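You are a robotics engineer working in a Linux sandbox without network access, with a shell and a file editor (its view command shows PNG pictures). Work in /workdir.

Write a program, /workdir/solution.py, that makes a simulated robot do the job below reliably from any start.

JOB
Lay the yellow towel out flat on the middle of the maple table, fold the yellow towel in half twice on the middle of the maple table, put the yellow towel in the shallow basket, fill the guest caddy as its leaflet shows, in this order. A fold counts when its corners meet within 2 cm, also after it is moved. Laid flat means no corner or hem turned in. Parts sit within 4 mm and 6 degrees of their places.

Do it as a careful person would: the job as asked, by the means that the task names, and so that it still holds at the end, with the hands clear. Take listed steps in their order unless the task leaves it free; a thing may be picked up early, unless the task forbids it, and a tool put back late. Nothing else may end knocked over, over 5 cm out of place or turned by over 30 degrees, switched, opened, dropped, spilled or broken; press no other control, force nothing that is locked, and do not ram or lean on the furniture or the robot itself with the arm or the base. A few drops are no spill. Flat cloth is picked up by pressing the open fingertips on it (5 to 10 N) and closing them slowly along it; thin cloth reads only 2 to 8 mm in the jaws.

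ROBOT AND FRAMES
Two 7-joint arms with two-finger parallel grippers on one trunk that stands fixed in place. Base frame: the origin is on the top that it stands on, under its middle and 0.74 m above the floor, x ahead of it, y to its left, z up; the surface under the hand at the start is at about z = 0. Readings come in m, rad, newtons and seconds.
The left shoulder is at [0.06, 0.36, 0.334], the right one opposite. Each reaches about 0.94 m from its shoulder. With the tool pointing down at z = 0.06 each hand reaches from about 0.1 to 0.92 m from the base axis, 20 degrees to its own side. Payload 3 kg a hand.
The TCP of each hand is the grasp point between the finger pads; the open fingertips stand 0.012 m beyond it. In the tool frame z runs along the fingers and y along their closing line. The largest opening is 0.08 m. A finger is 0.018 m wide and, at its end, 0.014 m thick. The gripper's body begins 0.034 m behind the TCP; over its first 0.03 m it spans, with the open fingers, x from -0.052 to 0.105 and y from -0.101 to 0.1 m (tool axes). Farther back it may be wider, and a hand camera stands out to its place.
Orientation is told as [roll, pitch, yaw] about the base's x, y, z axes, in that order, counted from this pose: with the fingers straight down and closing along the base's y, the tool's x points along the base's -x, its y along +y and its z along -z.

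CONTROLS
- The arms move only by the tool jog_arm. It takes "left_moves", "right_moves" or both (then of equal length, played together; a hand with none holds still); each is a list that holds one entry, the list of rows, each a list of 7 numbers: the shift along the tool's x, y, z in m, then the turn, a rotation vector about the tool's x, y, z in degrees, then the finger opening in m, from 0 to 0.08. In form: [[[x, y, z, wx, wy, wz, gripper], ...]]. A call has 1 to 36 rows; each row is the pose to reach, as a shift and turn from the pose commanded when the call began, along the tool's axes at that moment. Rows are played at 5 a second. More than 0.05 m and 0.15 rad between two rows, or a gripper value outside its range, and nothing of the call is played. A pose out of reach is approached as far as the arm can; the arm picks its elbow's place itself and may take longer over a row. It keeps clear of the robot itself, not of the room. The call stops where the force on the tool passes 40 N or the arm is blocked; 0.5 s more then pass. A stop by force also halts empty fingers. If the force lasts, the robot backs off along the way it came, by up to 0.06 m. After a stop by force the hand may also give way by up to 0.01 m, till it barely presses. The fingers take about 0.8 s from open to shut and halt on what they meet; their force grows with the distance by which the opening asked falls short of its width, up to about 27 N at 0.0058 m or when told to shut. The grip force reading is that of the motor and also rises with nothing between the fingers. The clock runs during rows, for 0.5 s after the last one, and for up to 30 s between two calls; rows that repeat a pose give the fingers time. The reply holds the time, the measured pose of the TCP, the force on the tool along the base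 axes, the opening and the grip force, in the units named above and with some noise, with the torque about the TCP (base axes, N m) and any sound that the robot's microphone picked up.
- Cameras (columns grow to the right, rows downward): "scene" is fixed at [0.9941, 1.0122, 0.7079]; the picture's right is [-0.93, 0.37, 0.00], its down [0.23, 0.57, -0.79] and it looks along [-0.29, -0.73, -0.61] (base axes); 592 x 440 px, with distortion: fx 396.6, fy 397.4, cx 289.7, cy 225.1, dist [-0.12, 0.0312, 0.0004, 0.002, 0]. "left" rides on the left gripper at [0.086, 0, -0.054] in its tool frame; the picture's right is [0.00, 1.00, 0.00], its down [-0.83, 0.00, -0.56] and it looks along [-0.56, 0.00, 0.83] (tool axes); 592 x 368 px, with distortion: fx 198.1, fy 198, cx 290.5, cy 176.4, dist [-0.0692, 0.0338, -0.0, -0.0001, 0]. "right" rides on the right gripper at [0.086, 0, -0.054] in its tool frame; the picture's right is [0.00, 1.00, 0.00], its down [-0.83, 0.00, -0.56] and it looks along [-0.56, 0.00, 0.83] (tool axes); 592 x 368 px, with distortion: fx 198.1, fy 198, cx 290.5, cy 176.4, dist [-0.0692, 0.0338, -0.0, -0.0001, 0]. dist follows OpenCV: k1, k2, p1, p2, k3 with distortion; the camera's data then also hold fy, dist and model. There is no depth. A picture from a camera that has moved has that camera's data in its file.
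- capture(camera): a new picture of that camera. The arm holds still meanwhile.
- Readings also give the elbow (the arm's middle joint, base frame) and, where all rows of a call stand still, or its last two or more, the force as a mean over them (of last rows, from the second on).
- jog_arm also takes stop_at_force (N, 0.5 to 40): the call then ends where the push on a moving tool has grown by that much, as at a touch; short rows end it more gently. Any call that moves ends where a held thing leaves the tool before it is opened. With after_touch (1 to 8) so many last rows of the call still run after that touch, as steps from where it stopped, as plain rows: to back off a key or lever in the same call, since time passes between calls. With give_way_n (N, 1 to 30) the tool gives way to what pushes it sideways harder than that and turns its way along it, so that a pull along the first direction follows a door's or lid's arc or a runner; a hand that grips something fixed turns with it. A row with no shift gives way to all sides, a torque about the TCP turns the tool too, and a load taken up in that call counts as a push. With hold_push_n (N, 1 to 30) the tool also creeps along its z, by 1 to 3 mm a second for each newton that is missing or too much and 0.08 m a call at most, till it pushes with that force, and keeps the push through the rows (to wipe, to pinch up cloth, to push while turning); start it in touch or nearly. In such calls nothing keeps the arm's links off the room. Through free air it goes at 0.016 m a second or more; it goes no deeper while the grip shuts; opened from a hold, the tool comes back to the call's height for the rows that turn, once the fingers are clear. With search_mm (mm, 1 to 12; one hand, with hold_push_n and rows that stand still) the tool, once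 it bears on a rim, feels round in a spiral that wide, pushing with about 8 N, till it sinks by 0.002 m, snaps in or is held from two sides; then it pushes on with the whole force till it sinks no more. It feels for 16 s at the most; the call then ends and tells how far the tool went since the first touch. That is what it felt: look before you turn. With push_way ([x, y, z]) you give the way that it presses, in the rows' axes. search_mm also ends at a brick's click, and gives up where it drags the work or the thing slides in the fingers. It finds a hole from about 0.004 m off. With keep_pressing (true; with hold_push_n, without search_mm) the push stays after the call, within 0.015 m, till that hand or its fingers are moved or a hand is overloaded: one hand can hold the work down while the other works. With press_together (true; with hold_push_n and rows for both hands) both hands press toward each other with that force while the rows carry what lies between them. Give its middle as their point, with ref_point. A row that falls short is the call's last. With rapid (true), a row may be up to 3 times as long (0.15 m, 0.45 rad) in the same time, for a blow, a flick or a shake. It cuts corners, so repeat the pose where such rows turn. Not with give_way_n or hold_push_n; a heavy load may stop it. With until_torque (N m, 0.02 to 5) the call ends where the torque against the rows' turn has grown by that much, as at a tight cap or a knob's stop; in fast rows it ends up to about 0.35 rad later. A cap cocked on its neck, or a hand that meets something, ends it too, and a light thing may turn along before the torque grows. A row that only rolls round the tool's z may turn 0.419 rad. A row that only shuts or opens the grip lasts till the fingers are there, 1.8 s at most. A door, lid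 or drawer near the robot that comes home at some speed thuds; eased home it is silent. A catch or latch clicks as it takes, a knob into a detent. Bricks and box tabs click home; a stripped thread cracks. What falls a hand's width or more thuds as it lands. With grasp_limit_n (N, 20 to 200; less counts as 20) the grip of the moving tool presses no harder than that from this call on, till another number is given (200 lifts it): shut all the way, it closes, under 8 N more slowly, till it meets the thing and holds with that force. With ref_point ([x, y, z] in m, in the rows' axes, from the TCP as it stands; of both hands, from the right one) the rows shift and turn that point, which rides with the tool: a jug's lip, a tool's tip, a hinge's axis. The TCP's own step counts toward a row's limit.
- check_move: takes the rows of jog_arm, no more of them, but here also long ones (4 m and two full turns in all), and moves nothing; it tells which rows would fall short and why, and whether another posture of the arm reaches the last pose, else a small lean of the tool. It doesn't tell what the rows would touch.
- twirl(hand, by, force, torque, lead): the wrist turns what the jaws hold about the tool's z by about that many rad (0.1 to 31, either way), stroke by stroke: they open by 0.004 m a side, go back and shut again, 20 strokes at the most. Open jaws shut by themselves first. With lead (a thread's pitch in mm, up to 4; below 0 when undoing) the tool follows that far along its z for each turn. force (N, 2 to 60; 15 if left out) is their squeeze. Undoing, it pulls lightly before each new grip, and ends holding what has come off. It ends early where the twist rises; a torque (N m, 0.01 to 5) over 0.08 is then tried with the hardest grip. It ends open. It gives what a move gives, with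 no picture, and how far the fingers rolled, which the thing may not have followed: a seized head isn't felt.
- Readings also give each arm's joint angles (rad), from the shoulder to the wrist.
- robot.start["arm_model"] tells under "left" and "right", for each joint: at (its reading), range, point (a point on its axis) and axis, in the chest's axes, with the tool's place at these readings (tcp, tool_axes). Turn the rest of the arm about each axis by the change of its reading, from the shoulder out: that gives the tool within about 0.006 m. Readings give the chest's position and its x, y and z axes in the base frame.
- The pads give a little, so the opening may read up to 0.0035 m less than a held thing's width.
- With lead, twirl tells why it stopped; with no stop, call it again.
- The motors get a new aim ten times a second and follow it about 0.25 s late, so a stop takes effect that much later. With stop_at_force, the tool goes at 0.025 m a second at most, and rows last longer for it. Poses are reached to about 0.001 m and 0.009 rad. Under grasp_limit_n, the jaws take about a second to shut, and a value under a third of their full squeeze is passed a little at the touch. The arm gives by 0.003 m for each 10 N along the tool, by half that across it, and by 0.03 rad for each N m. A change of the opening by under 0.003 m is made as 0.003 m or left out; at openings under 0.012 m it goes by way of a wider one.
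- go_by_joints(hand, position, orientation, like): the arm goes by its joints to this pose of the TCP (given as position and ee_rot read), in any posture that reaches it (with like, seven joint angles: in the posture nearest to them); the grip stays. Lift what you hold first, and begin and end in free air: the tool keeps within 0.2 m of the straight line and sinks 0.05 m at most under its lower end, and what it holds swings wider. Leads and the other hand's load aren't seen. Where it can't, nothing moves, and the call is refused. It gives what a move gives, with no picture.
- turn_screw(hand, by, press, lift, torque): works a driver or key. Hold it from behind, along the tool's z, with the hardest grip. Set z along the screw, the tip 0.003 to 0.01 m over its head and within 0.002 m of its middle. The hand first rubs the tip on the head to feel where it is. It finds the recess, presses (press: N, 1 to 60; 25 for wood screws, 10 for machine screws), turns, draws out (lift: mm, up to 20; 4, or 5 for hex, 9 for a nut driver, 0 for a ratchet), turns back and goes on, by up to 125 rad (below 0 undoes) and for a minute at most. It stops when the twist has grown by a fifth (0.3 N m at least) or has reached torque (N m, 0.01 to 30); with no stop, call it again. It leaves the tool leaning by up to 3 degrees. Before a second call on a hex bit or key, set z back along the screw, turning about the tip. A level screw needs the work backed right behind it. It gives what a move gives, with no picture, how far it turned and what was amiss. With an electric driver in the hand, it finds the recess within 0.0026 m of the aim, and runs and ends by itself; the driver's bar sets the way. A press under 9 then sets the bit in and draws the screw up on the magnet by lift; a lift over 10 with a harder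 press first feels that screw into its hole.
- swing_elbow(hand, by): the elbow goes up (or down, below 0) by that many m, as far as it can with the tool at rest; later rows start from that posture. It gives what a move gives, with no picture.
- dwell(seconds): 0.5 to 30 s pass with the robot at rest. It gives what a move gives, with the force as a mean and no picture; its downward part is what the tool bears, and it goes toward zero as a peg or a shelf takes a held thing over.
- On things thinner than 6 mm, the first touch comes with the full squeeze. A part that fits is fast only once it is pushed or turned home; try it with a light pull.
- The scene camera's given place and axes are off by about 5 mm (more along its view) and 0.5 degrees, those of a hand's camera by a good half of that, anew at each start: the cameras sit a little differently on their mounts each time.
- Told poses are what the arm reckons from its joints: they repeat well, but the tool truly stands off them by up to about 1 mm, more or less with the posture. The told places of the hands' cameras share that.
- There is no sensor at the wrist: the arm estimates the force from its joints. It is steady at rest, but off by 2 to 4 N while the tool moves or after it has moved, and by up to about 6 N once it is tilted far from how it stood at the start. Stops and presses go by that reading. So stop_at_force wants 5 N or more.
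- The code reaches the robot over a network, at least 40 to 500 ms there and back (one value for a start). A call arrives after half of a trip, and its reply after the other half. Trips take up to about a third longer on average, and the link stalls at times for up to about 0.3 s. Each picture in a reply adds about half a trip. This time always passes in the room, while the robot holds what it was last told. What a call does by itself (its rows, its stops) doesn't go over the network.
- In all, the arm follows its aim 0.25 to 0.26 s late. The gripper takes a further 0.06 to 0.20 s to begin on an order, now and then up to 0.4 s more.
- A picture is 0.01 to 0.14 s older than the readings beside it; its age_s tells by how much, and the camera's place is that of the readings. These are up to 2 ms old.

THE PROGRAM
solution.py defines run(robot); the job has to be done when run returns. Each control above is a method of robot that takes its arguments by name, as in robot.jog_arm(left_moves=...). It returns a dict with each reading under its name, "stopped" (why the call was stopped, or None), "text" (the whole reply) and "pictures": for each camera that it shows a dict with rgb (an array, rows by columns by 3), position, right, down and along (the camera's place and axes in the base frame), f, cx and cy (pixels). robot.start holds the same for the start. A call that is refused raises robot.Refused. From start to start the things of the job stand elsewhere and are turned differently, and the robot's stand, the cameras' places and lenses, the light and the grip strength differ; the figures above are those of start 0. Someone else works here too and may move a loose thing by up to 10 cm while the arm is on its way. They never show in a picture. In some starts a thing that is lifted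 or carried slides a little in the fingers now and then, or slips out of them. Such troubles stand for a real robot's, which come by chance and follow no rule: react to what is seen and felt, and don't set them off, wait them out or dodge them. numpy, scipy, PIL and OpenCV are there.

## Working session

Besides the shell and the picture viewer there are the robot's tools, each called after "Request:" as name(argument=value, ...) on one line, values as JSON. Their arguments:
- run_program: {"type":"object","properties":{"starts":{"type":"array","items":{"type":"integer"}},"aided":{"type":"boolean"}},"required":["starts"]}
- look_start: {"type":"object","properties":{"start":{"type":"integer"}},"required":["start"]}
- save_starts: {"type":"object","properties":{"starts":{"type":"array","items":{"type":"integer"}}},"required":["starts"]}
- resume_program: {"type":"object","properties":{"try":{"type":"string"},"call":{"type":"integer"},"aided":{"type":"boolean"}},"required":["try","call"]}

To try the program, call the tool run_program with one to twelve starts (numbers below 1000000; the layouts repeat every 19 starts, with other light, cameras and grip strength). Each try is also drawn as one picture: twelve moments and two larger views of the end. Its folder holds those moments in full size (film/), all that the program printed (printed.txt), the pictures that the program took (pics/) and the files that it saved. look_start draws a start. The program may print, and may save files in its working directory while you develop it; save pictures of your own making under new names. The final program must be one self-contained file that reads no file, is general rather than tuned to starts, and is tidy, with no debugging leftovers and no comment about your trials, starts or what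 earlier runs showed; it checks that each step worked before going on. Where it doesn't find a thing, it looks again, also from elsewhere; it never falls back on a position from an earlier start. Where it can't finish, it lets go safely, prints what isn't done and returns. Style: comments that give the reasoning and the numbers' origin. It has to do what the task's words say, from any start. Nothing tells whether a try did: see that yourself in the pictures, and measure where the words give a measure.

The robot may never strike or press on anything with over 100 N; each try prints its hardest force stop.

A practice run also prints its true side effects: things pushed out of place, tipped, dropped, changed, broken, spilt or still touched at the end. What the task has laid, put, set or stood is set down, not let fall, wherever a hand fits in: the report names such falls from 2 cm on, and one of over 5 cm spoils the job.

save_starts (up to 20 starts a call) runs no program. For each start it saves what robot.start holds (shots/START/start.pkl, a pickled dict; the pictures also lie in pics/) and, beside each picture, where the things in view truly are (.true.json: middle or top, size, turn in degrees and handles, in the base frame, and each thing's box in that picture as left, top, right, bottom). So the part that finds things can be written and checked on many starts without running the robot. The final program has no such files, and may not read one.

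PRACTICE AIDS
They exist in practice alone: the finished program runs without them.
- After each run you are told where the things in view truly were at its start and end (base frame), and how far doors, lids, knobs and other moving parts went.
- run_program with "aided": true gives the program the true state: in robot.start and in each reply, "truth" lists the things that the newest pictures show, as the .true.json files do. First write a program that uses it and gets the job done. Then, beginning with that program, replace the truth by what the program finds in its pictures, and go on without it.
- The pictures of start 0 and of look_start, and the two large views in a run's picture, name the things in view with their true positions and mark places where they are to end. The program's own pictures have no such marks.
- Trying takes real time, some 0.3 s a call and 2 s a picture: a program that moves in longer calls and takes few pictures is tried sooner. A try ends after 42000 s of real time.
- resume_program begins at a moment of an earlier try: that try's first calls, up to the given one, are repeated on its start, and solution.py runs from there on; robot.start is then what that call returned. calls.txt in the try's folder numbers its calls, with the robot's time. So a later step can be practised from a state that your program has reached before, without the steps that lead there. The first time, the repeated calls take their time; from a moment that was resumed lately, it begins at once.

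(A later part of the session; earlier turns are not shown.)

```bash
cd /workdir; cat src/5_towel.py
```

```text
# ------------------------------------------------------------------------------ the towel

# A pinch: the jaws' opening, the TCP's height with the fingertips on the cloth, the push.
Pinch = namedtuple("Pinch", "opening z push")
CORNER = Pinch(0.046, 0.018, 8)
# By layers: the thicker the stack, the more has to be gathered to lift its lowest layer.
STACK = {1: Pinch(0.05, 0.018, 8), 2: Pinch(0.056, 0.023, 9), 4: Pinch(WIDE, 0.032, 10)}
PULL = {LEFT: -90, RIGHT: 90}  # the bearing of the cloth from each hand when both hold it


def pinch_spot(outline, tip, closing, deeper):
    """The place nearest to a tip at which both fingertips stand wholly on the cloth, or
    evenly astride it where it is too narrow for that."""
    spots = Sheet(tip, (0.07, 0.07), 0.003).xy.reshape(-1, 2)
    spots = spots[np.linalg.norm(spots - tip, axis=1) < 0.048 + 1.4 * deeper]
    pad = way(closing) * (CORNER.opening / 2 + 0.007)
    lack = sum(np.maximum(need + deeper - depth_in(outline, spots + shift), 0) ** 2
               for shift, need in ((-pad, 0.01), (0, 0.016), (pad, 0.01)))
    return spots[np.argmin(np.linalg.norm(spots - tip, axis=1) + lack / 0.002)]


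def back_to_back(middle, z, span, angle=90, lean=10, roll=0):
    """Poses of both hands, the left at this bearing from the right.  They lean apart so that
    their bodies have room; roll swings the fingers towards the table's front edge."""
    half = way(angle) * span / 2
    return {LEFT: Pose(at(middle + half, z), pointing(angle - 180, -lean, roll)),
            RIGHT: Pose(at(middle - half, z), pointing(angle, -lean, -roll))}


class Towel:
    """Spreads, folds and stows the towel."""

    def __init__(self, robot, room):
        self.robot, self.room = robot, room
        self.misses = 0  # empty pinches in a row; each makes the next one a little different
        self.done = 0  # how many of its steps are done
        self.box = None  # the rectangle that the towel should fill now
        self.ends = None  # the bearing of its loose corners from its middle, once folded twice
        tray, caddy = (box.corners()[:, 1].max() for box in (room.tray, room.caddy))
        # Lying flat it keeps 2 cm from the front edge, and as far from tray and caddy as the
        # right arm's reach to its middle allows.
        self.middle = np.array([room.edge - 0.157, min(max(tray + 0.26, caddy + 0.245), 0.32)])
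        self.y_wide = max(self.middle[1], caddy + 0.265)  # for its diagonal
        # The right hand's y in the folds; the basket's own place stays free.
        basket = room.homes.get("basket", room.basket).corners()[:, 1].min()
        self.y_fold = max(min(max(tray + 0.12, caddy + 0.06), 0.155, basket - 0.22), caddy + 0.04)
        note('towel plan', self.middle, self.y_wide, self.y_fold)  #DBG

    # ---- hands

    def together(self, steps, **options):
        return self.robot.move({hand: [step[hand] for step in steps] for hand in steps[0]}, **options)

    def holds(self, hand):
        return self.robot.grip[hand] == 0 and self.robot.width(hand) > 0.002

    def aside(self):
        """The right hand's place while the left one works."""
        return Pose(np.array([0.52, self.middle[1] - 0.45, 0.3]), pointing(30), CORNER.opening)

    def pinch(self, poses, kind):
        """Presses the open fingertips on the cloth and closes them along it."""
        robot = self.robot
        for hand, pose in poses.items():
            robot.travel({hand: Pose(pose.point + UP * 0.1, pose.axes, kind.opening)})
        self.together([{hand: Pose(pose.point + UP * 0.02) for hand, pose in poses.items()}], step=0.03)
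        self.together([poses], step=0.005, stop_at_force=12)
        opening, wait = kind.opening, 4
        for _ in range(4):  # cloth that slips under the fingers stops the call; they close on
            grips = [opening] * wait + list(np.linspace(opening, 0, 2 + int(opening / 0.007))[1:])
            if not robot.play({h: [Pose(robot.point(h), robot.axes(h), grip) for grip in grips] for h in poses},
                              hold_push_n=kind.push):
                break
            opening, wait = max(map(robot.width, poses)), 0
        note(' pinched', 'm%d' % self.misses, *[np.r_[robot.point(h) * 1000, robot.width(h) * 1000, robot.yaw(h)] for h in poses])  #DBG
        if not all(map(self.holds, poses)):
            self.misses += 1
            self.let_go(poses)
            raise Trouble("a pinch came up empty")
        self.misses = 0

    def lift(self, hands, by):
        self.together([{hand: Pose(self.robot.point(hand) + UP * by) for hand in hands}], step=0.03)

    def let_go(self, hands):
        self.together([{hand: Pose(None, None, CORNER.opening) for hand in hands}], rest=1)
        self.lift(hands, 0.09)

    def set_down(self):
        """After a mishap: what the hands still hold is brought down over the free space."""
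        robot = self.robot
        for hand in HANDS:
            if robot.point(hand)[2] < 0.05 or robot.grip[hand] == 0 and not self.holds(hand):
                self.let_go([hand])
        full = [hand for hand in HANDS if self.holds(hand)]
        if len(full) == 1:
            idle = other(full[0])
            robot.go(idle, Pose(at(robot.point(idle), max(robot.point(idle)[2], 0.2))))
            robot.travel({idle: parked(idle)})
        if full:
            free = self.middle if len(full) == 2 else [self.middle[0], self.y_fold + 0.09]
            shift = free - np.mean([robot.point(hand)[:2] for hand in full], axis=0)
            self.together([{h: robot.reach(h, at(robot.point(h)[:2] + shift + [x, 0], z), robot.yaw(h)) for h in full}
                           for x, z in ((0.05, 0.3), (-0.03, 0.06))], step=0.03)
            self.let_go(full)

    def look(self, xy=None, z=0.005, yaw=0):
        """A picture of the work space, or of a place, and the towel's outline in it."""
        def finder(picture):
            outline = find_outline(picture, z)
            return None if outline is None else (picture, outline)
        robot, xy = self.robot, self.middle if xy is None else xy
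        eye = np.array([xy[0], max(xy[1], -0.02)]) - 0.03 * way(yaw)  # the left arm's reach
        robot.travel({RIGHT: self.aside(), LEFT: overhead(eye, 0.38, yaw, 15, None)})
        seen = finder(robot.look(LEFT)) or search(robot, LEFT, finder, "towel", xy - [0.1, 0], 0.5)
        report(robot, 'look', seen[1])  #DBG
        return seen

    def measure(self, xy, z, yaw=0):
        """The towel's rectangle and its flaw.  In views from opposite sides the errors of
        the camera's mounting and of the assumed height cancel."""
        boxes, flaws = zip(*(fit_cloth(self.look(xy, z, yaw - turn)[1]) for turn in (0, 180)))
        return Box(*(np.mean(values, axis=0) for values in zip(*boxes))), np.mean(flaws)

    # ---- spreading

    def corner_grip(self, hand, outline, tip, inward, skew, both):
        """A pose for pinching a tip, with the closing line about skew off the inward way,
        and the hand's yaw once it pulls against the other.  The fingers may lean about their
        closing line only, or one of them would miss the cloth."""
        robot, options = self.robot, []
        for closing in bearing(inward) + skew + np.array([0, 30, -30, 60, -60, 90]):
            xy = pinch_spot(outline, tip, closing, 0.004 * (self.misses % 4))
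            centre, later = robot.mid_yaw(hand, xy), robot.mid_yaw(hand, self.middle - 0.18 * way(PULL[hand]))
            for side, tilt in product((-90, 90), (0, -10, 10, -20, 20)):
                yaw = nearest(closing + side, centre)
                held = nearest(yaw + PULL[hand] - bearing(inward), later)
                pose = Pose(at(xy, CORNER.z), pointing(yaw, tilt))
                body = pose.point + hand_underside(CORNER.opening) @ pose.axes.T
                if (max(abs(yaw - centre), abs(held - later)) < 148 and (abs(held - yaw) < 150 or not both)
                        and robot.arm[hand].stretch(*pose[:2]) < 0.695 and self.room.clearance(body) > 0.004):
                    options.append((abs(tilt) + 0.08 * abs(held + 0.1 * PULL[hand]), pose, held))
            if options:
                return min(options, key=lambda option: option[0])[1:]
        return None

    def pinch_tip(self, hand, outline, tips):
        """Takes the first of these tips that it can and returns the hand's yaw for pulling.
        Closing across the tip, both fingers meet cloth of the same thickness."""
        grips = (self.corner_grip(hand, outline, tip.xy, sum(tip.sides), 90 + 60 * self.misses, hand == RIGHT)
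                 for tip in tips)
        pose, yaw = next(filter(None, grips), (None, None))
        if pose is None:
            raise Trouble("no tip of the towel is within reach")
        self.pinch({hand: pose}, CORNER)
        self.lift([hand], 0.13)
        return yaw

    def hang(self, yaw):
        """Lets the towel hang from the left hand and returns how long it hangs, seen from
        the side by the right hand."""
        robot, top = self.robot, at(self.middle - [0.03, 0.2], 0.57)
        robot.travel({LEFT: robot.reach(LEFT, top, yaw), RIGHT: overhead(top[:2] - [0, 0.33], 0.3, 90, -35, None)})
        robot.call("dwell", seconds=0.5)
        picture = robot.look(RIGHT)
        mask = towel_mask(picture)
        if mask is None or not self.holds(LEFT):
            raise Trouble("the towel does not hang from the hand")
        rays = picture.rays(np.argwhere(mask)[:, ::-1])
        heights = picture.eye[2] + rays[:, 2] * (top[1] - picture.eye[1]) / np.maximum(rays[:, 1], 0.1)
        return float(np.clip(top[2] - np.percentile(heights, 0.1), 0.28, 0.52))

    def trail(self, length, yaw):
        """Draws the hanging towel to the left, so that its lowest tip trails on the table."""
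        robot, (x, y) = self.robot, self.middle
        path = (x - 0.03, y - 0.2, length + 0.035), (x - 0.02, y + 0.08, length - 0.1), (x - 0.02, y + 0.2, max(length - 0.22, 0.08))
        robot.move({LEFT: [robot.reach(LEFT, point, yaw) for point in path], RIGHT: [Pose(None), self.aside(), Pose(None)]},
                   step=0.04)

    def trailing_tips(self, outline):
        end = outline[np.argmin(outline[:, 1])]
        tips = sorted(find_tips(outline), key=lambda tip: tip.xy[1] + 0.006 * tip.flaw)
        return [tip for tip in tips if tip.xy[1] < end[1] + 0.03] + [Tip(end, [way(45), way(135)], 9)]

    def catch_trailing_tip(self):
        robot = self.robot
        robot.travel({RIGHT: robot.reach(RIGHT, at(self.middle - [0.01, 0.13], 0.23), 30)})
        outline = find_outline(robot.look(RIGHT))
        if outline is None:
            raise Trouble("the trailing towel is not to be seen")
        report(robot, 'trailed', outline)  #DBG
        return self.pinch_tip(RIGHT, outline, self.trailing_tips(outline)[:1])

    def abreast(self, yaws, y, span, path):
        """Poses of two hands that hold the towel by an edge along y, for each (x, z)."""
        return [{hand: self.robot.reach(hand, (x, y - way(PULL[hand])[1] * span / 2, z), yaws[hand])
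                 for hand in HANDS} for x, z in path]

    def stretch(self, yaws, y, slack, most):
        """Holds the towel up and draws the hands apart until it is taut; returns the span."""
        self.together(self.abreast(yaws, y, slack, [(0.5, 0.32)]))
        self.together(self.abreast(yaws, y, most, [(0.5, 0.32)]), step=0.01, stop_at_force=5)
        span = np.linalg.norm(self.robot.point(LEFT) - self.robot.point(RIGHT))
        note(' taut', slack, span, most, *map(self.robot.width, HANDS))  #DBG
        if not all(map(self.holds, HANDS)):
            raise Trouble("the towel slid out of the fingers")
        return span

    def lay_diagonal(self, outline):
        """Whatever point the towel hangs by, a corner is lowest; hanging by a corner, the
        opposite one is.  Stretched between these two and laid down, it shows the other two
        corners as two flaps."""
        robot, x = self.robot, self.room.edge
        tips = sorted(find_tips(outline), key=lambda tip: tip.flaw)
        tips = tips[self.misses // 3:] + tips + self.trailing_tips(outline)
        for _ in range(5):
            yaw = self.pinch_tip(LEFT, outline, tips)
            length = self.hang(yaw)
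            note(' hangs', length)  #DBG
            self.trail(length, yaw)
            if length > 0.425:  # the diagonal is 0.497, less what the pinch takes
                break
            robot.go(LEFT, robot.reach(LEFT, at(self.middle + [-0.02, 0.18], 0.07), yaw))
            self.let_go([LEFT])
            _, outline = self.look()
            tips = self.trailing_tips(outline)
        else:
            raise Trouble("no corner of the towel was caught")
        yaws = {LEFT: yaw, RIGHT: persist(self.catch_trailing_tip, lambda: None, 4)}
        span = self.stretch(yaws, self.y_wide, length - 0.11, length) - 0.025
        self.together(self.abreast(yaws, self.y_wide, span, [(x - 0.3, 0.26), (x - 0.2, 0.18), (x - 0.09, 0.08), (x - 0.05, 0.03)]),
                      step=0.035)
        self.let_go(HANDS)

    def long_hem(self, picture, outline):
        """Grips for the two ends of a long hem that nothing lies on, or None.  The fingers
        close along the hem, for a pleat across the pull holds best."""
        hems = []
        for tip, side in product(find_tips(outline), (0, 1)):
            if tip.flaw < 1.3:
                points, clear = trace_hem(picture, tip, side)
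                length = np.linalg.norm(points[-1] - points[0])
                if length > 0.3 and clear > 0.85:
                    ends = min(t.flaw + 40 * np.linalg.norm(t.xy - points[-1]) for t in find_tips(outline))
                    hems.append((tip.flaw + min(ends, 3) + 20 * abs(length - 0.405) - 10 * clear + 2 * points[:, 0].mean(), points))
        for cost, points in sorted(hems, key=lambda hem: hem[0]):
            right, left = points[[0, -1]] if points[0, 1] < points[-1, 1] else points[[-1, 0]]
            grips = {LEFT: self.corner_grip(LEFT, outline, left, right - left, 0, True),
                     RIGHT: self.corner_grip(RIGHT, outline, right, left - right, 0, True)}
            note(' hem', cost, right, left, bool(grips[LEFT]), bool(grips[RIGHT]))  #DBG
            if all(grips.values()):
                return grips
        return None

    def lay_by_hem(self, grips, nearly_flat):
        """Lifts the towel by a long hem, so that it falls open, and lays it down.  The hem
        that was not held comes out straight, so a first lay leaves that one on the near side
        for the last lay, which draws the towel in over the table's edge."""
        x, y = self.room.edge, self.middle[1]
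        self.pinch({hand: grip[0] for hand, grip in grips.items()}, CORNER)
        span = np.linalg.norm(self.robot.point(LEFT) - self.robot.point(RIGHT))
        self.lift(HANDS, 0.1)
        yaws = {hand: grip[1] for hand, grip in grips.items()}
        span = self.stretch(yaws, y, min(span - 0.04, 0.3), 0.39) - 0.012
        if nearly_flat:
            self.together(self.abreast(yaws, y, span, [(x + 0.015, 0.31)]), rest=2)
            near = self.middle[0] - TOWEL_HALF[1] + 0.015
            path = [(x + 0.005, 0.22), (near + 0.04, 0.045), (near, 0.022)]
        else:
            path = [(x - 0.32, 0.3), (x - 0.29, 0.26), (x - 0.06, 0.04), (x - 0.03, 0.025)]
        self.together(self.abreast(yaws, y, span, path), step=0.03)
        self.let_go(HANDS)

    def lies_flat(self, outline):
        box, flaw = fit_cloth(outline)
        return (share_open(outline) > 0.93 and flaw < 0.018 and (box.half > TOWEL_HALF - [0.011, 0.006]).all()
                and abs(box.angle - 90) < 10 and np.linalg.norm(box.middle - self.middle) < 0.035)

    def spread(self):
        """Looks and acts until the towel lies flat in its place."""
        before = 0.0  # how open it lay before the last lay by a hem
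        for _ in range(24):
            try:
                picture, outline = self.look()
                if self.lies_flat(outline):
                    return
                share = share_open(outline)
                grips = self.misses < 4 and (share > 0.8 or share > before + 0.08) and self.long_hem(picture, outline)
                if grips:
                    self.lay_by_hem(grips, share > 0.72)
                else:
                    self.lay_diagonal(outline)
                before = share if grips else 0.0
            except MISHAPS as trouble:
                tell(trouble)
                self.set_down()
        raise Trouble("the towel would not lie flat")

    # ---- folding

    def inspect(self, layers, floor=0.0, yaw=0):
        """Measures the towel and checks it against the rectangle that it should fill.  Halves
        that miss each other by 2 cm make that 1 cm too wide or crooked."""
        box, flaw = self.measure(self.box.middle, floor + layers * LAYER - 0.003, yaw)
        note('check', layers, (box.half - self.box.half) * 2000, flaw * 1000, box.middle, box.angle)  #DBG
        if flaw > 0.016 or not (np.abs(box.half - self.box.half) < 0.007).all():
            raise Trouble("the towel's corners do not meet" if layers > 1 else "the towel is not flat")
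        return box

    def fold(self, layers):
        """Lifts the towel by its middle line, so that the halves hang evenly side by side.
        Turned, and drawn in over the table's edge, they stay straight and together; the new
        crease ends as the near side."""
        robot, edge, kind = self.robot, self.room.edge + 0.008, STACK[layers]
        box = self.inspect(layers)
        length, span = box.half[0], 2 * box.half[1] - 0.04
        lean = 10 if layers == 1 else 21  # one behind the other, the wrists need 0.3 between them

        def strain(angle):
            poses = back_to_back(box.middle, kind.z, span, angle, lean)
            return max(robot.arm[hand].stretch(*pose[:2]) for hand, pose in poses.items())
        angle = min(box.angle - 90, box.angle + 90, key=strain)
        # The lower half of the first fold ends on the inside, where it creeps back by about
        # 1 cm when the stack is bent, so it is left that much longer.
        bias = 0.005 if layers == 1 else 0.0
        line = box.middle + bias * way(angle - 90)
        self.pinch(back_to_back(line, kind.z, span, angle, lean), kind)
        high, y, near = length + 0.028, self.y_fold + span / 2, edge - 0.218
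        self.together([back_to_back(line, high, span, angle, lean)], step=0.03)
        self.together([back_to_back(line + t * ([0.6, y] - line), high, span, angle + t * (90 - angle), lean)
                       for t in np.arange(1, 7) / 6] + [back_to_back([edge, y], high, span, roll=25)], rest=3)
        self.together([back_to_back([x, y], z, span, roll=roll) for x, z, roll in (
            (edge, high - 0.09, 25), (edge - 0.045, 0.04, 20), (edge - 0.1, 0.032, 15), (near, 0.024 + 0.004 * layers, 10))],
            step=0.025)
        self.let_go(HANDS)
        half = np.array([box.half[1], (length + bias) / 2])
        self.box, self.ends = Box(np.array([near - 0.02 + half[1], y]), 90, half), 90 - angle

    # ---- stowing

    def stow(self):
        """The left hand pinches all four layers next to their corners, so that these cannot
        part, and draws the towel lengthwise into the basket, towards the robot."""
        robot, kind = self.robot, STACK[4]
        box, basket = self.inspect(4), self.room.find_basket_again()
        box = box._replace(angle=nearest(box.angle, self.ends, 180))
        goal = box._replace(middle=basket.middle, angle=nearest(basket.angle, 180, 180))
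        loose = -np.sign(way(box.angle)[1])  # the side of the loose edges in the towel's frame
        spot = box.place((box.half[0] - kind.opening / 2 - 0.015, 0.028 * loose))
        # Pulled off its middle line, the towel swings by 8 degrees; the hand allows for that.
        turn = nearest(goal.angle - box.angle, 0) + 8 * loose
        centre = (robot.mid_yaw(LEFT, spot) + robot.mid_yaw(LEFT, goal.middle) - turn) / 2
        yaw = nearest(box.angle + 90, centre, 180)
        robot.by_joints(LEFT, Pose(at(spot, 0.15), pointing(yaw)))
        self.pinch({LEFT: Pose(at(spot, kind.z), pointing(yaw))}, kind)
        report(robot, 'pinch')  #DBG
        low, thickness = robot.point(LEFT)[2] + BASKET_FLOOR, robot.width(LEFT)

        def over(u, z, swing=0):
            """A pose u along the basket, the fingers swung ahead by swing."""
            ahead = np.sign(way(yaw + turn + 90) @ way(goal.angle))
            return robot.reach(LEFT, at(goal.place((u, loose * (0.026 + 0.2 * np.clip(u - 0.03, -0.2, 0)))), z),
                               yaw + turn, roll=swing * ahead)
        robot.go(LEFT, Pose(at(spot, 0.06)), Pose(at(spot - 0.05 * way(box.angle), 0.18)), step=0.025)
        # The closed end brushes over the rim, so it trails when it reaches the floor.
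        robot.go(LEFT, over(-0.21, 0.18), over(-0.12, 0.165), step=0.035)
        robot.go(LEFT, over(-0.07, 0.135), over(-0.02, 0.1), over(0.046, 0.075, 25), step=0.018)
        # The corners hang down ahead of the fingers; a small step back brushes them outwards.
        robot.go(LEFT, over(0.041, 0.058, 25), over(0.021, low + 0.004, 10), over(0.03, low + 0.002), step=0.008)
        report(robot, 'down')  #DBG
        if not self.holds(LEFT):
            raise Trouble("the towel slid out of the fingers")
        # Opening under pressure, the rear finger staying where it is, undoes the pinch.
        point, axes, ahead = robot.point(LEFT), robot.axes(LEFT), at(way(goal.angle + 8 * loose), 0)
        robot.play({LEFT: [Pose(point, axes, 0.0)] * 4 + [Pose(point + ahead * (grip - thickness) / 2, axes, grip)
                                                       for grip in np.r_[np.linspace(thickness + 0.003, WIDE, 9), WIDE]]},
                   hold_push_n=kind.push)
        self.lift([LEFT], 0.08)
        self.box = goal

    def check_stowed(self):
        stowed = self.inspect(4, BASKET_FLOOR, 25)
        if self.room.find_basket_again().gap(stowed.corners()).max() > -0.008:
            raise Trouble("the towel does not lie within the basket")

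    def take_out(self):
        """Brings the towel back to the table if any of it lies in the basket."""
        basket = self.room.find_basket_again()
        _, outline = self.look(basket.middle, 0.02)
        spots = basket.place(Sheet(np.zeros(2), (0.08, 0.07), 0.01).xy.reshape(-1, 2))
        depths = depth_in(outline, spots)
        if depths.max() > -0.01:
            spot = spots[depths.argmax()]
            yaw = nearest(basket.angle + 90, self.robot.mid_yaw(LEFT, spot), 180)
            self.pinch({LEFT: Pose(at(spot, 0.04), pointing(yaw))}, STACK[4])
            self.lift([LEFT], 0.25)
            self.set_down()

    def run(self):
        """One go at the towel's three steps.  After a mishap that leaves the towel as it was,
        only that step is repeated."""
        if self.done >= 2:
            self.take_out()
            self.room.clear()
        self.done = 0
        self.spread()
        self.box, self.done = Box(self.middle, 90, TOWEL_HALF - [0.004, 0]), 1
        for layers in (1, 2):
            persist(lambda layers=layers: self.fold(layers), self.set_down)
        self.box, self.done = persist(lambda: self.inspect(4), self.set_down, 2), 2
        self.room.return_basket(self.box.outline())
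        persist(self.stow, self.set_down)
        persist(self.check_stowed, self.set_down, 2)
        self.done = 3
```

```bash
cd /workdir; cat src/3_common.py src/4_room.py src/7_job.py; cat dev/dbg.py
```

```text
# ------------------------------------------------------------------------------ looking round

def other(hand):
    return LEFT if hand == RIGHT else RIGHT


def parked(hand):
    """A pose on the hand's own side, above everything and out of the other's way."""
    return Pose(np.array([0.42, 0.52 if hand == LEFT else -0.52, 0.33]), pointing(0))


def hand_underside(opening):
    """Points of the faces of the hand that come down on things, in the tool frame."""
    jaw = opening / 2
    faces = [(-0.02, 0.02, 0, 0.102, 0.034), (-0.03, 0.03, 0, 0.102, 0.08),  # body
             (-0.053, -0.03, 0, 0.018, 0.043), (0.075, 0.11, 0, 0.02, 0.048),  # plug, camera
             (0.03, 0.075, 0, 0.02, 0.062),  # the camera's stalk
             (-0.01, 0.01, jaw, jaw + 0.014, -0.012), (-0.01, 0.01, jaw, jaw + 0.026, 0.012)]
    half = np.array([(x, y, -height) for x0, x1, y0, y1, height in faces
                     for x in np.linspace(x0, x1, 4) for y in np.linspace(y0, y1, 2 + int((y1 - y0) / 0.01))])
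    return np.vstack([half, half * [1, -1, 1]])


def search(robot, hand, finder, name, xy, height, tilt=15):
    """Looks for a thing from above a place, and then from places round it."""
    for shift, yaw in ((0, 0), 0), ((0.05, -0.13), 20), ((0.05, 0.13), -20), ((-0.08, 0), 0):
        robot.travel({hand: overhead(np.add(xy, shift), height, yaw, tilt, None)})
        found = finder(robot.look(hand))
        if found is not None:
            return found
    raise Trouble(f"the {name} is not to be seen")


def retreat(robot):
    """Takes both hands straight up and then to their own sides."""
    for hand in HANDS:
        robot.go(hand, Pose(at(robot.point(hand), max(robot.point(hand)[2], 0.22))))
    for hand in sorted(HANDS, key=lambda h: np.linalg.norm(robot.point(h) - parked(h).point)):
        robot.travel({hand: parked(hand)})


def tell(trouble):
    print(f"Trouble: {trouble}.")
    note(f"Trouble: {trouble}.", '' if isinstance(trouble, Trouble) else __import__('traceback').format_exc())  #DBG


def persist(step, recover, tries=3):
    """Runs a step until it works, making the robot safe after each failure."""
    for left in reversed(range(tries)):
        try:
            return step()
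        except MISHAPS as trouble:
            tell(trouble)
            recover()
            if not left:
                raise

# ------------------------------------------------------------------------------ making room

# A wall that the fingers straddle to slide a thing: its middle and the hand's yaw in the
# thing's frame, the TCP's height and the wall's thickness.
Handle = namedtuple("Handle", "xy yaw z thickness")
BASKET_HANDLES = [Handle(np.array([x, y]), 0, 0.038, 0.013)
                  for x in (0, -0.05, 0.05) for y in (-0.1115, 0.1115)]
CADDY_HANDLE = Handle(np.array([-0.0045, -0.027]), 90, 0.02, 0.029)  # between dish and cup
STRADDLE = 0.046


def between(start, goal, bulge=(0, 0, 0)):
    """A smooth way from one pose of a thing to another; halfway it is off by bulge."""
    t = np.linspace(0, 1, 17)[:, None]
    ends = [np.r_[box.middle, box.angle] for box in (start, goal)]
    states = ends[0] + t * (ends[1] - ends[0]) + 4 * t * (1 - t) * np.array(bulge)
    return [Box(state[:2], state[2], start.half) for state in states]


def stands_at(box, goal):
    return np.linalg.norm(box.middle - goal.middle) < 0.02 and abs(nearest(box.angle - goal.angle, 0)) < 7


class Room:
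    """Where things stand.  The gap between basket and caddy is narrower than the towel is
    long, so the basket is slid back for a while, and the caddy aside if need be."""

    def __init__(self, robot):
        self.robot = robot
        self.homes = {}  # where things stood before the robot first moved them
        robot.travel({RIGHT: parked(RIGHT)})
        heap = search(robot, LEFT, find_outline, "towel", (0.48, 0.2), 0.45)
        self.y_mid = (heap[:, 1].min() + heap[:, 1].max()) / 2 - 0.01  # it was dropped in the middle
        self.basket = self.see_basket((0.51, self.y_mid + 0.26))
        self.edge = find_front_edge(robot.look(LEFT)) + 0.004  # the bevel makes it read short
        robot.travel({LEFT: overhead((0.43, self.y_mid + 0.42), 0.42, 0, 24)})
        base = robot.arm[LEFT].shoulder[:2] + 0.09 * circle(24)
        self.fixed = np.vstack([find_tub(robot.look(LEFT)), base])
        self.tray = search(robot, RIGHT, find_tray, "tray", (0.48, self.y_mid - 0.32), 0.42)
        self.caddy = self.see_caddy()
        note('room', self.y_mid, self.edge, self.basket[:2], self.tray[:2], self.caddy[:2], self.fixed[:-24].min(0), self.fixed[:-24].max(0))  #DBG

    def see_basket(self, xy):
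        return search(self.robot, LEFT, find_basket, "basket", (max(xy[0] - 0.03, 0.36), xy[1]), 0.45, 22 if xy[0] < 0.4 else 15)

    def see_caddy(self):
        return search(self.robot, RIGHT, lambda picture: find_caddy(picture, RECESSED), "caddy",
                      (0.5, self.y_mid - 0.32), 0.42)

    def parking_places(self):
        """The basket's poses across the table, turned either way, as far back as there is room."""
        boxes = [Box(np.array([x, self.y_mid + dy]), 90.0, self.basket.half)
                 for x in np.arange(0.221, 0.4, 0.005) for dy in np.arange(0.34, 0.19, -0.02)]
        box = next((box for box in boxes if box.gap(self.fixed).min() > 0.012), None)
        if box is None:
            raise Trouble("there is no place for the basket to wait")
        return [box._replace(angle=nearest(90, self.basket.angle + turn, 180)) for turn in (-45, 45)]

    def plan(self, goals, cloth):
        """The way and the handle that keep basket and fingers clearest of fixed things and,
        counting less, of the cloth.  Close to its base the arm would fold up."""
        shoulder, options = self.robot.arm[LEFT].shoulder[:2], []
        bulges = product(np.arange(-0.09, 0.1, 0.03), np.arange(-0.06, 0.07, 0.03), range(-40, 41, 20))
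        for goal, bulge in product(goals, bulges):
            path = between(self.basket, goal, bulge)
            hard, soft = (np.minimum([box.gap(points).min() for box in path], 0.015) for points in (self.fixed, cloth))
            merit = 3 * hard.min() + hard.mean() + soft.mean() - np.abs(bulge) @ [0.01, 0.01, 2e-5]
            options.append((merit, path))
        choices = []
        for (merit, path), handle in product(sorted(options, key=lambda o: -o[0])[:120], BASKET_HANDLES):
            spots = np.array([box.place(handle.xy) for box in path])
            outer = [box.place(handle.xy * [1, 1.25]) for box in (path[0], path[-1])]
            finger = min(np.linalg.norm(np.vstack([self.fixed, cloth]) - spot, axis=1).min() for spot in outer)
            folded = max(0.34 - np.linalg.norm(spots - shoulder, axis=1).min(), 0)
            choices.append((merit + min(finger, 0.03) - folded - 0.05 * abs(handle.xy[0]), path, handle))
        return max(choices, key=lambda c: c[0])[1:]

    def slide(self, name, path, handle):
        """The left hand slides a thing along the table, so that it cannot fall.  Returns the
        pose of the path to which it got."""
        robot, half = self.robot, path[len(path) // 2]
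        yaw = nearest(half.angle + handle.yaw, robot.mid_yaw(LEFT, half.place(handle.xy)), 180) - half.angle
        poses = [Pose(at(box.place(handle.xy), handle.z), pointing(box.angle + yaw)) for box in path]
        robot.travel({RIGHT: parked(RIGHT)})
        robot.travel({LEFT: Pose(at(poses[0].point, 0.16), poses[0].axes, STRADDLE)})
        try:
            robot.go(LEFT, Pose(poses[0].point + UP * 0.03), step=0.03)
            if robot.go(LEFT, poses[0], step=0.005, stop_at_force=10):
                raise Trouble(f"a finger landed on the {name}")
            robot.go(LEFT, Pose(None, None, 0.0), rest=3)
            note('slide grip', robot.width(LEFT), robot.force(LEFT))  #DBG
            if abs(robot.width(LEFT) - handle.thickness) > 0.007:
                raise Trouble(f"the fingers missed the wall of the {name}")
            self.homes.setdefault(name, path[0])
            robot.go(LEFT, *poses[1:], step=0.025)
        except Trouble as trouble:
            tell(trouble)
        robot.go(LEFT, Pose(None, None, STRADDLE), rest=2)
        robot.go(LEFT, Pose(at(robot.point(LEFT), 0.16)))
        return min(path, key=lambda box: np.linalg.norm(box.place(handle.xy) - robot.point(LEFT)[:2]))

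    def find_basket_again(self):
        """Both ends of the basket look alike, so its angle is carried on from look to look."""
        seen = self.see_basket(self.basket.middle)
        self.basket = seen._replace(angle=nearest(seen.angle, self.basket.angle, 180))
        return self.basket

    def shift_basket(self, goals, cloth):
        """Looks and slides until the basket stands at one of these poses."""
        for _ in range(5):
            self.find_basket_again()
            note('basket now', self.basket[:2], goals[0][:2], self.robot.now['time'])  #DBG
            if any(stands_at(self.basket, goal) for goal in goals):
                return
            self.basket = self.slide("basket", *self.plan(goals, cloth))
        raise Trouble("the basket cannot be slid to its place")

    def shift_caddy(self, choose_goal):
        """Likewise for the caddy, whose goal may depend on where it is found."""
        for _ in range(5):
            self.robot.travel({LEFT: parked(LEFT)})
            self.caddy = self.see_caddy()
            goal = choose_goal(self.caddy)
            note('caddy now', self.caddy[:2], goal[:2])  #DBG
            if stands_at(self.caddy, goal):
                return
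            goal = goal._replace(angle=nearest(goal.angle, self.caddy.angle))
            self.slide("caddy", between(self.caddy, goal)[::4], CADDY_HANDLE)
        raise Trouble("the caddy cannot be slid to its place")

    def clear(self):
        """Makes room for the towel.  The right hand works no farther left than y = 0.16,
        so the caddy has to end well short of that."""
        def out_of_the_way(caddy):
            reach = caddy.corners()[:, 1].max()
            return caddy._replace(middle=caddy.middle - [0, reach - 0.05]) if reach > 0.085 else caddy
        heap = search(self.robot, LEFT, find_outline, "towel", (0.52, self.y_mid), 0.4)
        self.shift_basket(self.parking_places(), heap[::5])
        if not stands_at(self.caddy, out_of_the_way(self.caddy)):
            self.shift_caddy(out_of_the_way)

    def return_basket(self, cloth):
        if "basket" in self.homes:
            self.shift_basket([self.homes["basket"]], cloth)

    def return_caddy(self):
        if "caddy" in self.homes:
            self.shift_caddy(lambda _: self.homes["caddy"])

    def clearance(self, points):
        """How far these points stay from the table, the basket, the caddy, the tray and the
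        bottles in its back row."""
        back = self.tray.middle - 0.039 * way(nearest(self.tray.angle + 90, 0, 180))
        things = ((self.basket, BASKET_RIM), (self.caddy, CADDY_TOP), (self.tray, 0.026),
                  (Box(back, self.tray.angle, np.array([0.095, 0.017])), 0.084))
        return min(np.maximum(box.gap(points[:, :2]), points[:, 2] - top).min() for box, top in things)

# ------------------------------------------------------------------------------ the job

STEPS = "lay the towel out flat", "fold it twice", "put it in the basket", "fill the guest caddy"


def give_up(robot, room, towel):
    """Leaves the room as tidy as it can; one part that fails does not hold up the next."""
    steps = [towel.set_down] if towel and towel.done < 3 else []
    if room:
        steps += [lambda: retreat(robot), room.return_caddy, lambda: room.return_basket(room.fixed)]
    for step in steps:
        try:
            step()
        except MISHAPS as trouble:
            tell(trouble)


def run(link):
    robot = Robot(link)
    room = towel = None
    try:
        room = persist(lambda: Room(robot), lambda: retreat(robot))
        persist(room.clear, lambda: retreat(robot))
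        towel = Towel(robot, room)
        persist(towel.run, towel.set_down, 4)
        persist(room.return_caddy, lambda: retreat(robot))
        Filling(robot, room.y_mid).run()
        print("Done: the towel lies folded in the basket and the caddy is filled.")
    except MISHAPS as trouble:
        print(f"Giving up, as {trouble}.  Not done: {'; '.join(STEPS[towel.done if towel else 0:])}.")
        give_up(robot, room, towel)
    report(robot, 'END')  #DBG
    try:
        retreat(robot)
    except Trouble as trouble:
        tell(trouble)


# ---- debugging helpers (development builds only)
import time as _time
_T0=_time.time()
np.set_printoptions(precision=3, suppress=True, linewidth=200)
def _f(a):
    if isinstance(a,float): return '%.4g'%a
    if isinstance(a,np.ndarray): return str(a.round(1 if np.abs(a).max()>2 else 3).tolist()).replace(' ','')
    return str(a)
_LOG=[]
def note(*a):
    with open('log.txt','a') as f: f.write(' '.join(map(_f,a))+'\n')
def say(*a):
    note(*a); print(*map(_f,a),flush=True)
_N={'shampoo':'mini shampoo','body wash':'mini body wash','lotion':'mini lotion','candle':'votive candle','dish':'round guest dish','soap':'round guest soap','cup':'guest cup'}
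def things(robot,cam='scene'):
    if 'truth' not in robot.link.start: return {}
    t=robot.link.capture(camera=cam)['truth']; t=t['things'] if isinstance(t,dict) else t
    return {x['name']:x for x in t}
def truth(robot,part,tag):
    for h in HANDS:
        if robot.point(h)[2]<0.2:
            t=things(robot,h).get(_N[part.name])
            if t: note('  T',tag,'t=%.0f'%robot.now['time'],(np.array(t['centre'])-robot.point(h))*1000,t['centre'],t['foot_top_z'],t['tilt'])
def true_y(link):
    t=link.start['truth']; t=t['things'] if isinstance(t,dict) else t
    return [x for x in t if x['name']=='middle of the maple table'][0]['top'][1]
def report(robot,tag,outline=None):
    t=None
    if 'truth' in robot.link.start: t=things(robot,'scene').get('yellow towel') or things(robot,LEFT).get('yellow towel')
    extra=''
    if outline is not None:
        b,fl=fit_cloth(outline); extra='a%.2f %.0fx%.0f@%.0f,%.0f,%.0f f%.0f'%(share_open(outline),*(b.half*2000),*(b.middle*1000),b.angle,fl*1000)
    note(tag,'t=%.0f/%.0f'%(robot.now['time'],_time.time()-_T0),extra,*( [str((np.array(t['own_corners'])*1000).round().astype(int).tolist()).replace(' ',''),t['lies_open'],_gap(t)] if t else []))
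def _gap(t):
    C=np.array(t['own_corners'])*1000; c=C[:,:2]; d=np.linalg.norm(c[:,None]-c,axis=-1)
    if d.max()<90:
        return 'GAP4 %.0f'%d.max()
    pairs=min(((0,1),(2,3)),((0,3),(1,2)),key=lambda p:max(d[p[0]],d[p[1]]))
    if max(d[p] for p in pairs)<70:
        return 'GAP2 '+' '.join(str((C[max(p,key=lambda i:C[i,2])]-C[min(p,key=lambda i:C[i,2])])[:2].round().astype(int).tolist()).replace(' ','') for p in pairs)
    return ''
Robot.force=lambda self,hand: np.array(self.now[hand+"_contact_force"])
```

```bash
cd /workdir; cat src/6_caddy.py
```

```text
# ------------------------------------------------------------------------------ the caddy

CARRY = 0.1  # a carried part's foot passes over the bottles, whose caps reach to 0.084


def aside(point, axes):
    """The TCP's place, level with a point, from which the camera looks most steeply down on
    what stands below that point without losing it over the picture's top edge."""
    return point - (0.06 + 0.15 * axes[2, 0]) * at(unit(axes[:2, 0]), 0)


class Filling:
    """Brings the parts from the tray into the caddy, one hand doing all."""

    def __init__(self, robot, y_mid):
        self.robot, self.y_mid, self.hand = robot, y_mid, RIGHT
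        self.caddy, self.tray, self.places, self.seated = None, None, {}, []

    def empty(self):
        return [part for part in RECESSED if part not in self.seated]

    def view(self, point, axes, grip=None):
        self.robot.travel({self.hand: Pose(point, axes, grip)})
        return self.robot.look(self.hand)

    def orbit(self, xy, height, yaws):
        """Pictures of a place from several sides.  Yaws are counted towards the other arm,
        the way in which the wrist turns farthest."""
        side, pictures = 1 if self.hand == RIGHT else -1, []
        for yaw in sorted(yaws, reverse=self.robot.axes(self.hand)[1, 1] < 0):
            pictures.append(self.view(*self.robot.reach(self.hand, at(xy, height), side * yaw, WIDE)))
        return pictures

    def survey(self, finder, name):
        return search(self.robot, self.hand, finder, name, (0.48, self.y_mid - 0.32), 0.42, 10)

    def prepare(self):
        """Finds the caddy, gives the job to the nearer hand, and measures how that hand's
        camera sits on its mount: the recesses must come out alike from all sides."""
        self.caddy = self.survey(lambda picture: find_caddy(picture, self.empty()), "caddy")
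        self.hand = LEFT if self.caddy.middle[1] > 0 else RIGHT
        self.robot.travel({other(self.hand): parked(other(self.hand))})
        middle = self.caddy.middle
        pictures = self.orbit(middle - [0.09, 0], 0.21, [0]) + self.orbit(middle, 0.15, [0, 90, 180])
        caddy = find_caddy(pictures[-1], self.empty()) or self.caddy
        self.caddy, share, mount = fit_caddy(pictures, caddy, self.empty(), np.zeros(6))
        note('calibrated', self.hand, self.caddy.middle, self.caddy.angle, share, mount * 1000)  #DBG
        if share < 0.6:
            raise Trouble("the caddy's recesses are not where its outline puts them")
        self.robot.mount[self.hand] = mount

    def take_stock(self, wanted):
        """Finds the parts that are still to be brought: on the tray, and if the wanted one
        is not there, on the table and the caddy, where it may have slipped or been moved."""
        self.tray, self.places = self.survey(find_tray, "tray"), {}
        for middle, span, feet in ((self.tray.middle, 0.13, [TRAY_FLOOR]),
                                   (self.caddy.middle, 0.13, [0.003, CADDY_TOP]),
                                   (self.tray.middle + [0.04, 0.13], 0.15, [0.0]),
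                                   (self.tray.middle + [0.04, -0.13], 0.15, [0.0])):
            pictures = self.orbit(middle, 0.19, [0, 180])
            for part, foot in product(PARTS, feet):
                if part not in self.seated and part not in self.places:
                    place = find_part(pictures, part, middle, span, foot)
                    if place is not None:
                        self.places[part] = place
            if wanted in self.places:
                return
        raise Trouble(f"the {wanted.name} does not stand anywhere in sight")

    def seat(self, part):
        return at(self.caddy.place(part.seat[:2]), part.seat[2])

    def room(self, part, foot, axes):
        """How far the hand stays from other things when it holds a part at this place."""
        point, arm = foot + UP * part.hold, self.robot.arm[self.hand]
        if max(arm.stretch(p, axes) for p in (point, aside(point + UP * CARRY, axes))) > 0.695:
            return -1.0
        points = point + hand_underside(2 * part.radius + 0.014) @ axes.T
        standing = {**self.places, **{p: self.seat(p) for p in self.seated if p is not DISH}}
        gaps = [np.maximum(np.linalg.norm(points[:, :2] - place[:2], axis=1) - p.radius,
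                           points[:, 2] - place[2] - p.height).min()
                for p, place in standing.items() if p is not part]
        # The leaflet stands behind the tray and leans back by 3 in 4.
        leaflet = self.tray.corners()[:, 0].min() - 0.015
        return min(gaps + [0.8 * (points[:, 0] + 0.75 * points[:, 2] - leaflet).min(), 0.008])

    def choose_grip(self, part):
        """Tool axes for taking and for seating a part.  It is round, so the two yaws are
        free; the tilt must be the same.  Room counts first, then little turning."""
        spots, options = (self.places[part], self.seat(part)), []
        now = bearing(self.robot.axes(self.hand)[:, 1]) - 90
        for tilt in (0, -12, 12):
            rooms = [{yaw: self.room(part, spot, pointing(yaw, tilt))
                      for yaw in self.robot.yaws(self.hand, spot)} for spot in spots]
            for (take, a), (put, b) in product(rooms[0].items(), rooms[1].items()):
                effort = 20 * abs(tilt) + abs(put - take) + abs(nearest(now, take) - take)
                options.append((min(a, b) + 0.2 * (a + b) - 1e-5 * effort, take, put, tilt, a, b))
        _, take, put, tilt, *rooms = max(options)
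        note(part.name, 'grip', take, put, tilt, np.array(rooms) * 1000)  #DBG
        if min(rooms) < -0.002:
            raise Trouble(f"there is no room for the hand round the {part.name}")
        return pointing(take, tilt), pointing(put, tilt)

    def lower(self, point, axes):
        """Across at the present height, then straight down, the last bit slowly."""
        robot, hand = self.robot, self.hand
        robot.go(hand, Pose(at(point, robot.point(hand)[2]), axes), Pose(point + UP * 0.01),
                 Pose(point + UP * 0.003), Pose(point), step=0.025)

    def rise(self, height=CARRY + 0.025):
        point = self.robot.point(self.hand)
        if point[2] < height:
            self.robot.go(self.hand, Pose(at(point, height)), step=0.03)

    def holds(self, part):
        return (self.robot.grip[self.hand] == 0
                and -0.005 < self.robot.width(self.hand) - 2 * part.radius < 0.003)

    def measure(self, part, place, axes):
        """A part's place from two sides of the spot over it, ending right above it."""
        above = at(place, CARRY + 0.025)
        pictures = [self.view(aside(above + UP * 0.02, axes), axes, 2 * part.radius + 0.014),
                    self.view(above, axes)]
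        found, share = fit_rim(pictures, place, part.rim)
        note('  measured', share, (found - place) * 1000)  #DBG
        if share < 0.4:
            raise Trouble(f"the {part.name} does not stand where it should")
        return found

    def take(self, part, axes):
        """Grips a part and returns where its foot is in the tool frame."""
        robot, hand = self.robot, self.hand
        place = self.places[part] = self.measure(part, self.places[part], axes)
        self.lower(place + UP * part.hold, axes)
        robot.go(hand, Pose(None, None, 0.0), rest=3, grasp_limit_n=20)
        if not self.holds(part):
            raise Trouble(f"the fingers did not close on the {part.name}")
        foot = (place - robot.point(hand)) @ robot.axes(hand) * [1, 0, 1]  # the jaws centre it in y
        self.rise(CARRY + part.hold)
        return foot

    def sight_seat(self, part, axes):
        """With the part in the hand, measures where its seat is now."""
        for _ in range(3):
            seat = self.seat(part)
            picture = self.view(aside(at(seat, CARRY + part.hold), axes), axes)
            _, share, _ = fit_caddy([picture], self.caddy, self.empty())
            rim = DISH.rim if part is SOAP else Rim(0.01, RED, ((part.radius + PLAY, 1),))
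            found, own_share = fit_rim([picture], at(seat, DISH.seat[2]), rim)
            note('  seat', share, own_share, (found - seat)[:2] * 1000)  #DBG
            if share > 0.3 and own_share > 0.4:
                self.caddy = self.caddy._replace(middle=self.caddy.middle + (found - seat)[:2])
                return self.seat(part)
            self.find_caddy_again()
        raise Trouble(f"the seat of the {part.name} cannot be made out")

    def find_caddy_again(self):
        angles = self.caddy.angle + np.arange(-42, 43, 6)
        self.caddy = self.survey(lambda picture: find_caddy(picture, self.empty(), angles), "caddy")

    def set_down(self, point, axes, stir=0.0):
        """Feels down to 3 mm below a point and returns how far above it the tool ended.
        Aim and grip are together about as uncertain as the play in a recess, so the tool may
        stir in a small circle while the foot passes the rim, 10 mm over the floor."""
        self.lower(point + UP * 0.013, axes)
        spiral = [point + at(stir * way(60 * row), 0.012 - 0.0004 * row) for row in range(18 if stir else 0)]
        self.robot.go(self.hand, *(Pose(p, axes) for p in spiral + [point + UP * 0.004, point - UP * 0.003]),
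                      step=0.0025, stop_at_force=10)
        note('  down', (self.robot.point(self.hand) - point) * 1000, self.robot.force(self.hand))  #DBG
        return self.robot.point(self.hand)[2] - point[2]

    def let_go(self, part):
        self.robot.go(self.hand, Pose(None, None, 2 * part.radius + 0.014), rest=2)
        self.rise()

    def bring(self, part):
        if part not in self.places:
            self.take_stock(part)
        take, put = self.choose_grip(part)
        foot = self.take(part, take)
        try:
            seat = self.sight_seat(part, put)
            short = self.set_down(seat - put @ foot, put, 0.0 if part is SOAP else 0.002)
            if short > 0.0025 or not self.holds(part):
                raise Trouble(f"the {part.name} did not go down into its seat")
        except Trouble:
            # It caught on the rim or slid in the fingers.  On its old spot it stands level
            # again, ready for a fresh grip.
            if self.holds(part):
                self.rise(CARRY + part.hold)
                self.robot.travel({self.hand: Pose(at(self.places[part], CARRY + part.hold), take)})
                self.set_down(self.places[part] - take @ foot, take)
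            raise
        self.let_go(part)
        del self.places[part]
        off = self.measure(part, seat, put) - seat
        truth(self.robot, part, 'seated')  #DBG
        if np.linalg.norm(off[:2]) > 0.005 or abs(off[2]) > 0.003:  # stirring shifts the caddy by 2 mm
            raise Trouble(f"the {part.name} does not sit in its place")
        self.seated.append(part)

    def run(self):
        persist(self.prepare, self.rise)
        for part in PARTS:
            def recover(part=part):
                truth(self.robot, part, 'trouble')  #DBG
                self.let_go(part)
                self.places = {}
            persist(lambda part=part: self.bring(part), recover, 6)
```

```bash
cd /workdir; for s in 399 400 401; do echo "=== $s"; grep -n "Trouble\|SHORT" runs/058_start$s/log.txt | cut -c1-150 | awk -F: '{ $1=""; print }' | sort | uniq -c | sort -rn | head -12; done; for s in 402 403 404 405 406 408 412 414 415; do echo "=== $s"; grep -n "Trouble\|SHORT" runs/058_start$s/log.txt | cut -c1-150 | awk -F: '{ $1=""; print }' | sort | uniq -c | sort -rn | head -8; done
```

```text
=== 399
      3  Trouble  the towel's corners do not meet. 
      2  Trouble  stopped in row 4 (right hand)  the held thing left the tool; the commanded pose is now the measured one. 
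      1  Trouble  the soap did not go down into its seat. 
      1  Trouble  the shampoo did not go down into its seat. 
      1  Trouble  the left hand cannot reach [0.56 0.04 0.57]. 
      1  SHORT stopped in row 4 (right hand)  the held thing left the tool; the commanded pose is now the measured one [0.407,-0.146,0.152,0.407,-0.146,0.1
      1  SHORT stopped in row 4 (right hand)  the held thing left the tool; the commanded pose is now the measured one [0.406,-0.148,0.144,0.406,-0.148,0.1
=== 400
     23  Trouble  the left hand cannot reach [0.55 0.09 0.57]. 
      5  Trouble  stopped in row 3 (right hand)  the held thing left the tool; the commanded pose is now the measured one. 
      3  Trouble  the towel's corners do not meet. 
      3  Trouble  a pinch came up empty. 
      1  Trouble  the towel would not lie flat. 
      1  Trouble  the towel slid out of the fingers. 
      1  SHORT stopped in row 3 (right hand)  the held thing left the tool; the commanded pose is now the measured one [0.593,0.24,0.081,0.595,0.24,0.148] 
      1  SHORT stopped in row 3 (right hand)  the held thing left the tool; the commanded pose is now the measured one [0.59,0.243,0.081,0.591,0.244,0.148]
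      1  SHORT stopped in row 3 (right hand)  the held thing left the tool; the commanded pose is now the measured one [0.584,0.242,0.07,0.587,0.243,0.147]
      1  SHORT stopped in row 3 (right hand)  the held thing left the tool; the commanded pose is now the measured one [0.582,0.243,0.077,0.584,0.243,0.147
=== 401
     26  Trouble  the left hand cannot reach [0.55 0.1  0.57]. 
     10  Trouble  the towel's corners do not meet. 
      9  Trouble  a pinch came up empty. 
      1  Trouble  the towel would not lie flat. 
=== 402
=== 403
     14  Trouble  the left hand cannot reach [0.56 0.05 0.57]. 
      5  Trouble  a pinch came up empty. 
      3  Trouble  stopped in row 3 (right hand)  the held thing left the tool; the commanded pose is now the measured one. 
      1  Trouble  the lotion did not go down into its seat. 
      1  Trouble  stopped in row 4 (right hand)  the held thing left the tool; the commanded pose is now the measured one. 
      1  SHORT stopped in row 4 (right hand)  the held thing left the tool; the commanded pose is now the measured one [0.486,-0.139,0.123,0.486,-0.139,0.1
      1  SHORT stopped in row 3 (right hand)  the held thing left the tool; the commanded pose is now the measured one [0.557,0.24,0.076,0.56,0.241,0.147] [
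      1  SHORT stopped in row 3 (right hand)  the held thing left the tool; the commanded pose is now the measured one [0.553,0.24,0.076,0.554,0.241,0.147] 
=== 404
      2  Trouble  stopped in row 4 (left hand)  the held thing left the tool; the commanded pose is now the measured one. 
      2  Trouble  a pinch came up empty. 
      1  Trouble  the towel slid out of the fingers. 
      1  Trouble  the shampoo did not go down into its seat. 
      1  Trouble  stopped in row 3 (left hand)  the held thing left the tool; the commanded pose is now the measured one. 
      1  SHORT stopped in row 4 (left hand)  the held thing left the tool; the commanded pose is now the measured one [0.505,0.246,0.142,0.504,0.246,0.143] 
      1  SHORT stopped in row 4 (left hand)  the held thing left the tool; the commanded pose is now the measured one [0.405,-0.0,0.151,0.406,-0.0,0.152] [
      1  SHORT stopped in row 3 (left hand)  the held thing left the tool; the commanded pose is now the measured one [0.562,0.238,0.142,0.562,0.238,0.142] 
=== 405
=== 406
     37  Trouble  the left hand cannot reach [0.55 0.07 0.57]. 
      5  Trouble  a pinch came up empty. 
      3  Trouble  the towel's corners do not meet. 
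      1  Trouble  the towel would not lie flat. 
      1  Trouble  the shampoo did not go down into its seat. 
      1  Trouble  stopped in row 4 (right hand)  the held thing left the tool; the commanded pose is now the measured one. 
      1  SHORT stopped in row 4 (right hand)  the held thing left the tool; the commanded pose is now the measured one [0.408,-0.092,0.152,0.408,-0.092,0.1
=== 408
      5  Trouble  stopped in row 3 (left hand)  the held thing left the tool; the commanded pose is now the measured one. 
      3  Trouble  the towel's corners do not meet. 
      1  Trouble  the towel does not hang from the hand. 
      1  Trouble  the soap did not go down into its seat. 
      1  Trouble  stopped in row 4 (left hand)  the held thing left the tool; the commanded pose is now the measured one. 
      1  SHORT stopped in row 4 (left hand)  the held thing left the tool; the commanded pose is now the measured one [0.51,0.294,0.142,0.51,0.294,0.142] [-
      1  SHORT stopped in row 3 (left hand)  the held thing left the tool; the commanded pose is now the measured one [0.616,0.489,0.08,0.618,0.489,0.148] [
      1  SHORT stopped in row 3 (left hand)  the held thing left the tool; the commanded pose is now the measured one [0.555,0.179,0.142,0.555,0.179,0.142] 
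=== 412
      2  Trouble  stopped in row 4 (right hand)  the held thing left the tool; the commanded pose is now the measured one. 
      1  SHORT stopped in row 4 (right hand)  the held thing left the tool; the commanded pose is now the measured one [0.477,-0.105,0.123,0.477,-0.105,0.1
      1  SHORT stopped in row 4 (right hand)  the held thing left the tool; the commanded pose is now the measured one [0.407,-0.248,0.151,0.407,-0.248,0.15
=== 414
      6  Trouble  the right hand cannot reach [ 0.36 -0.36  0.14]. 
=== 415
      1  Trouble  the dish did not go down into its seat. 
      1  Trouble  a finger landed on the basket. 
```

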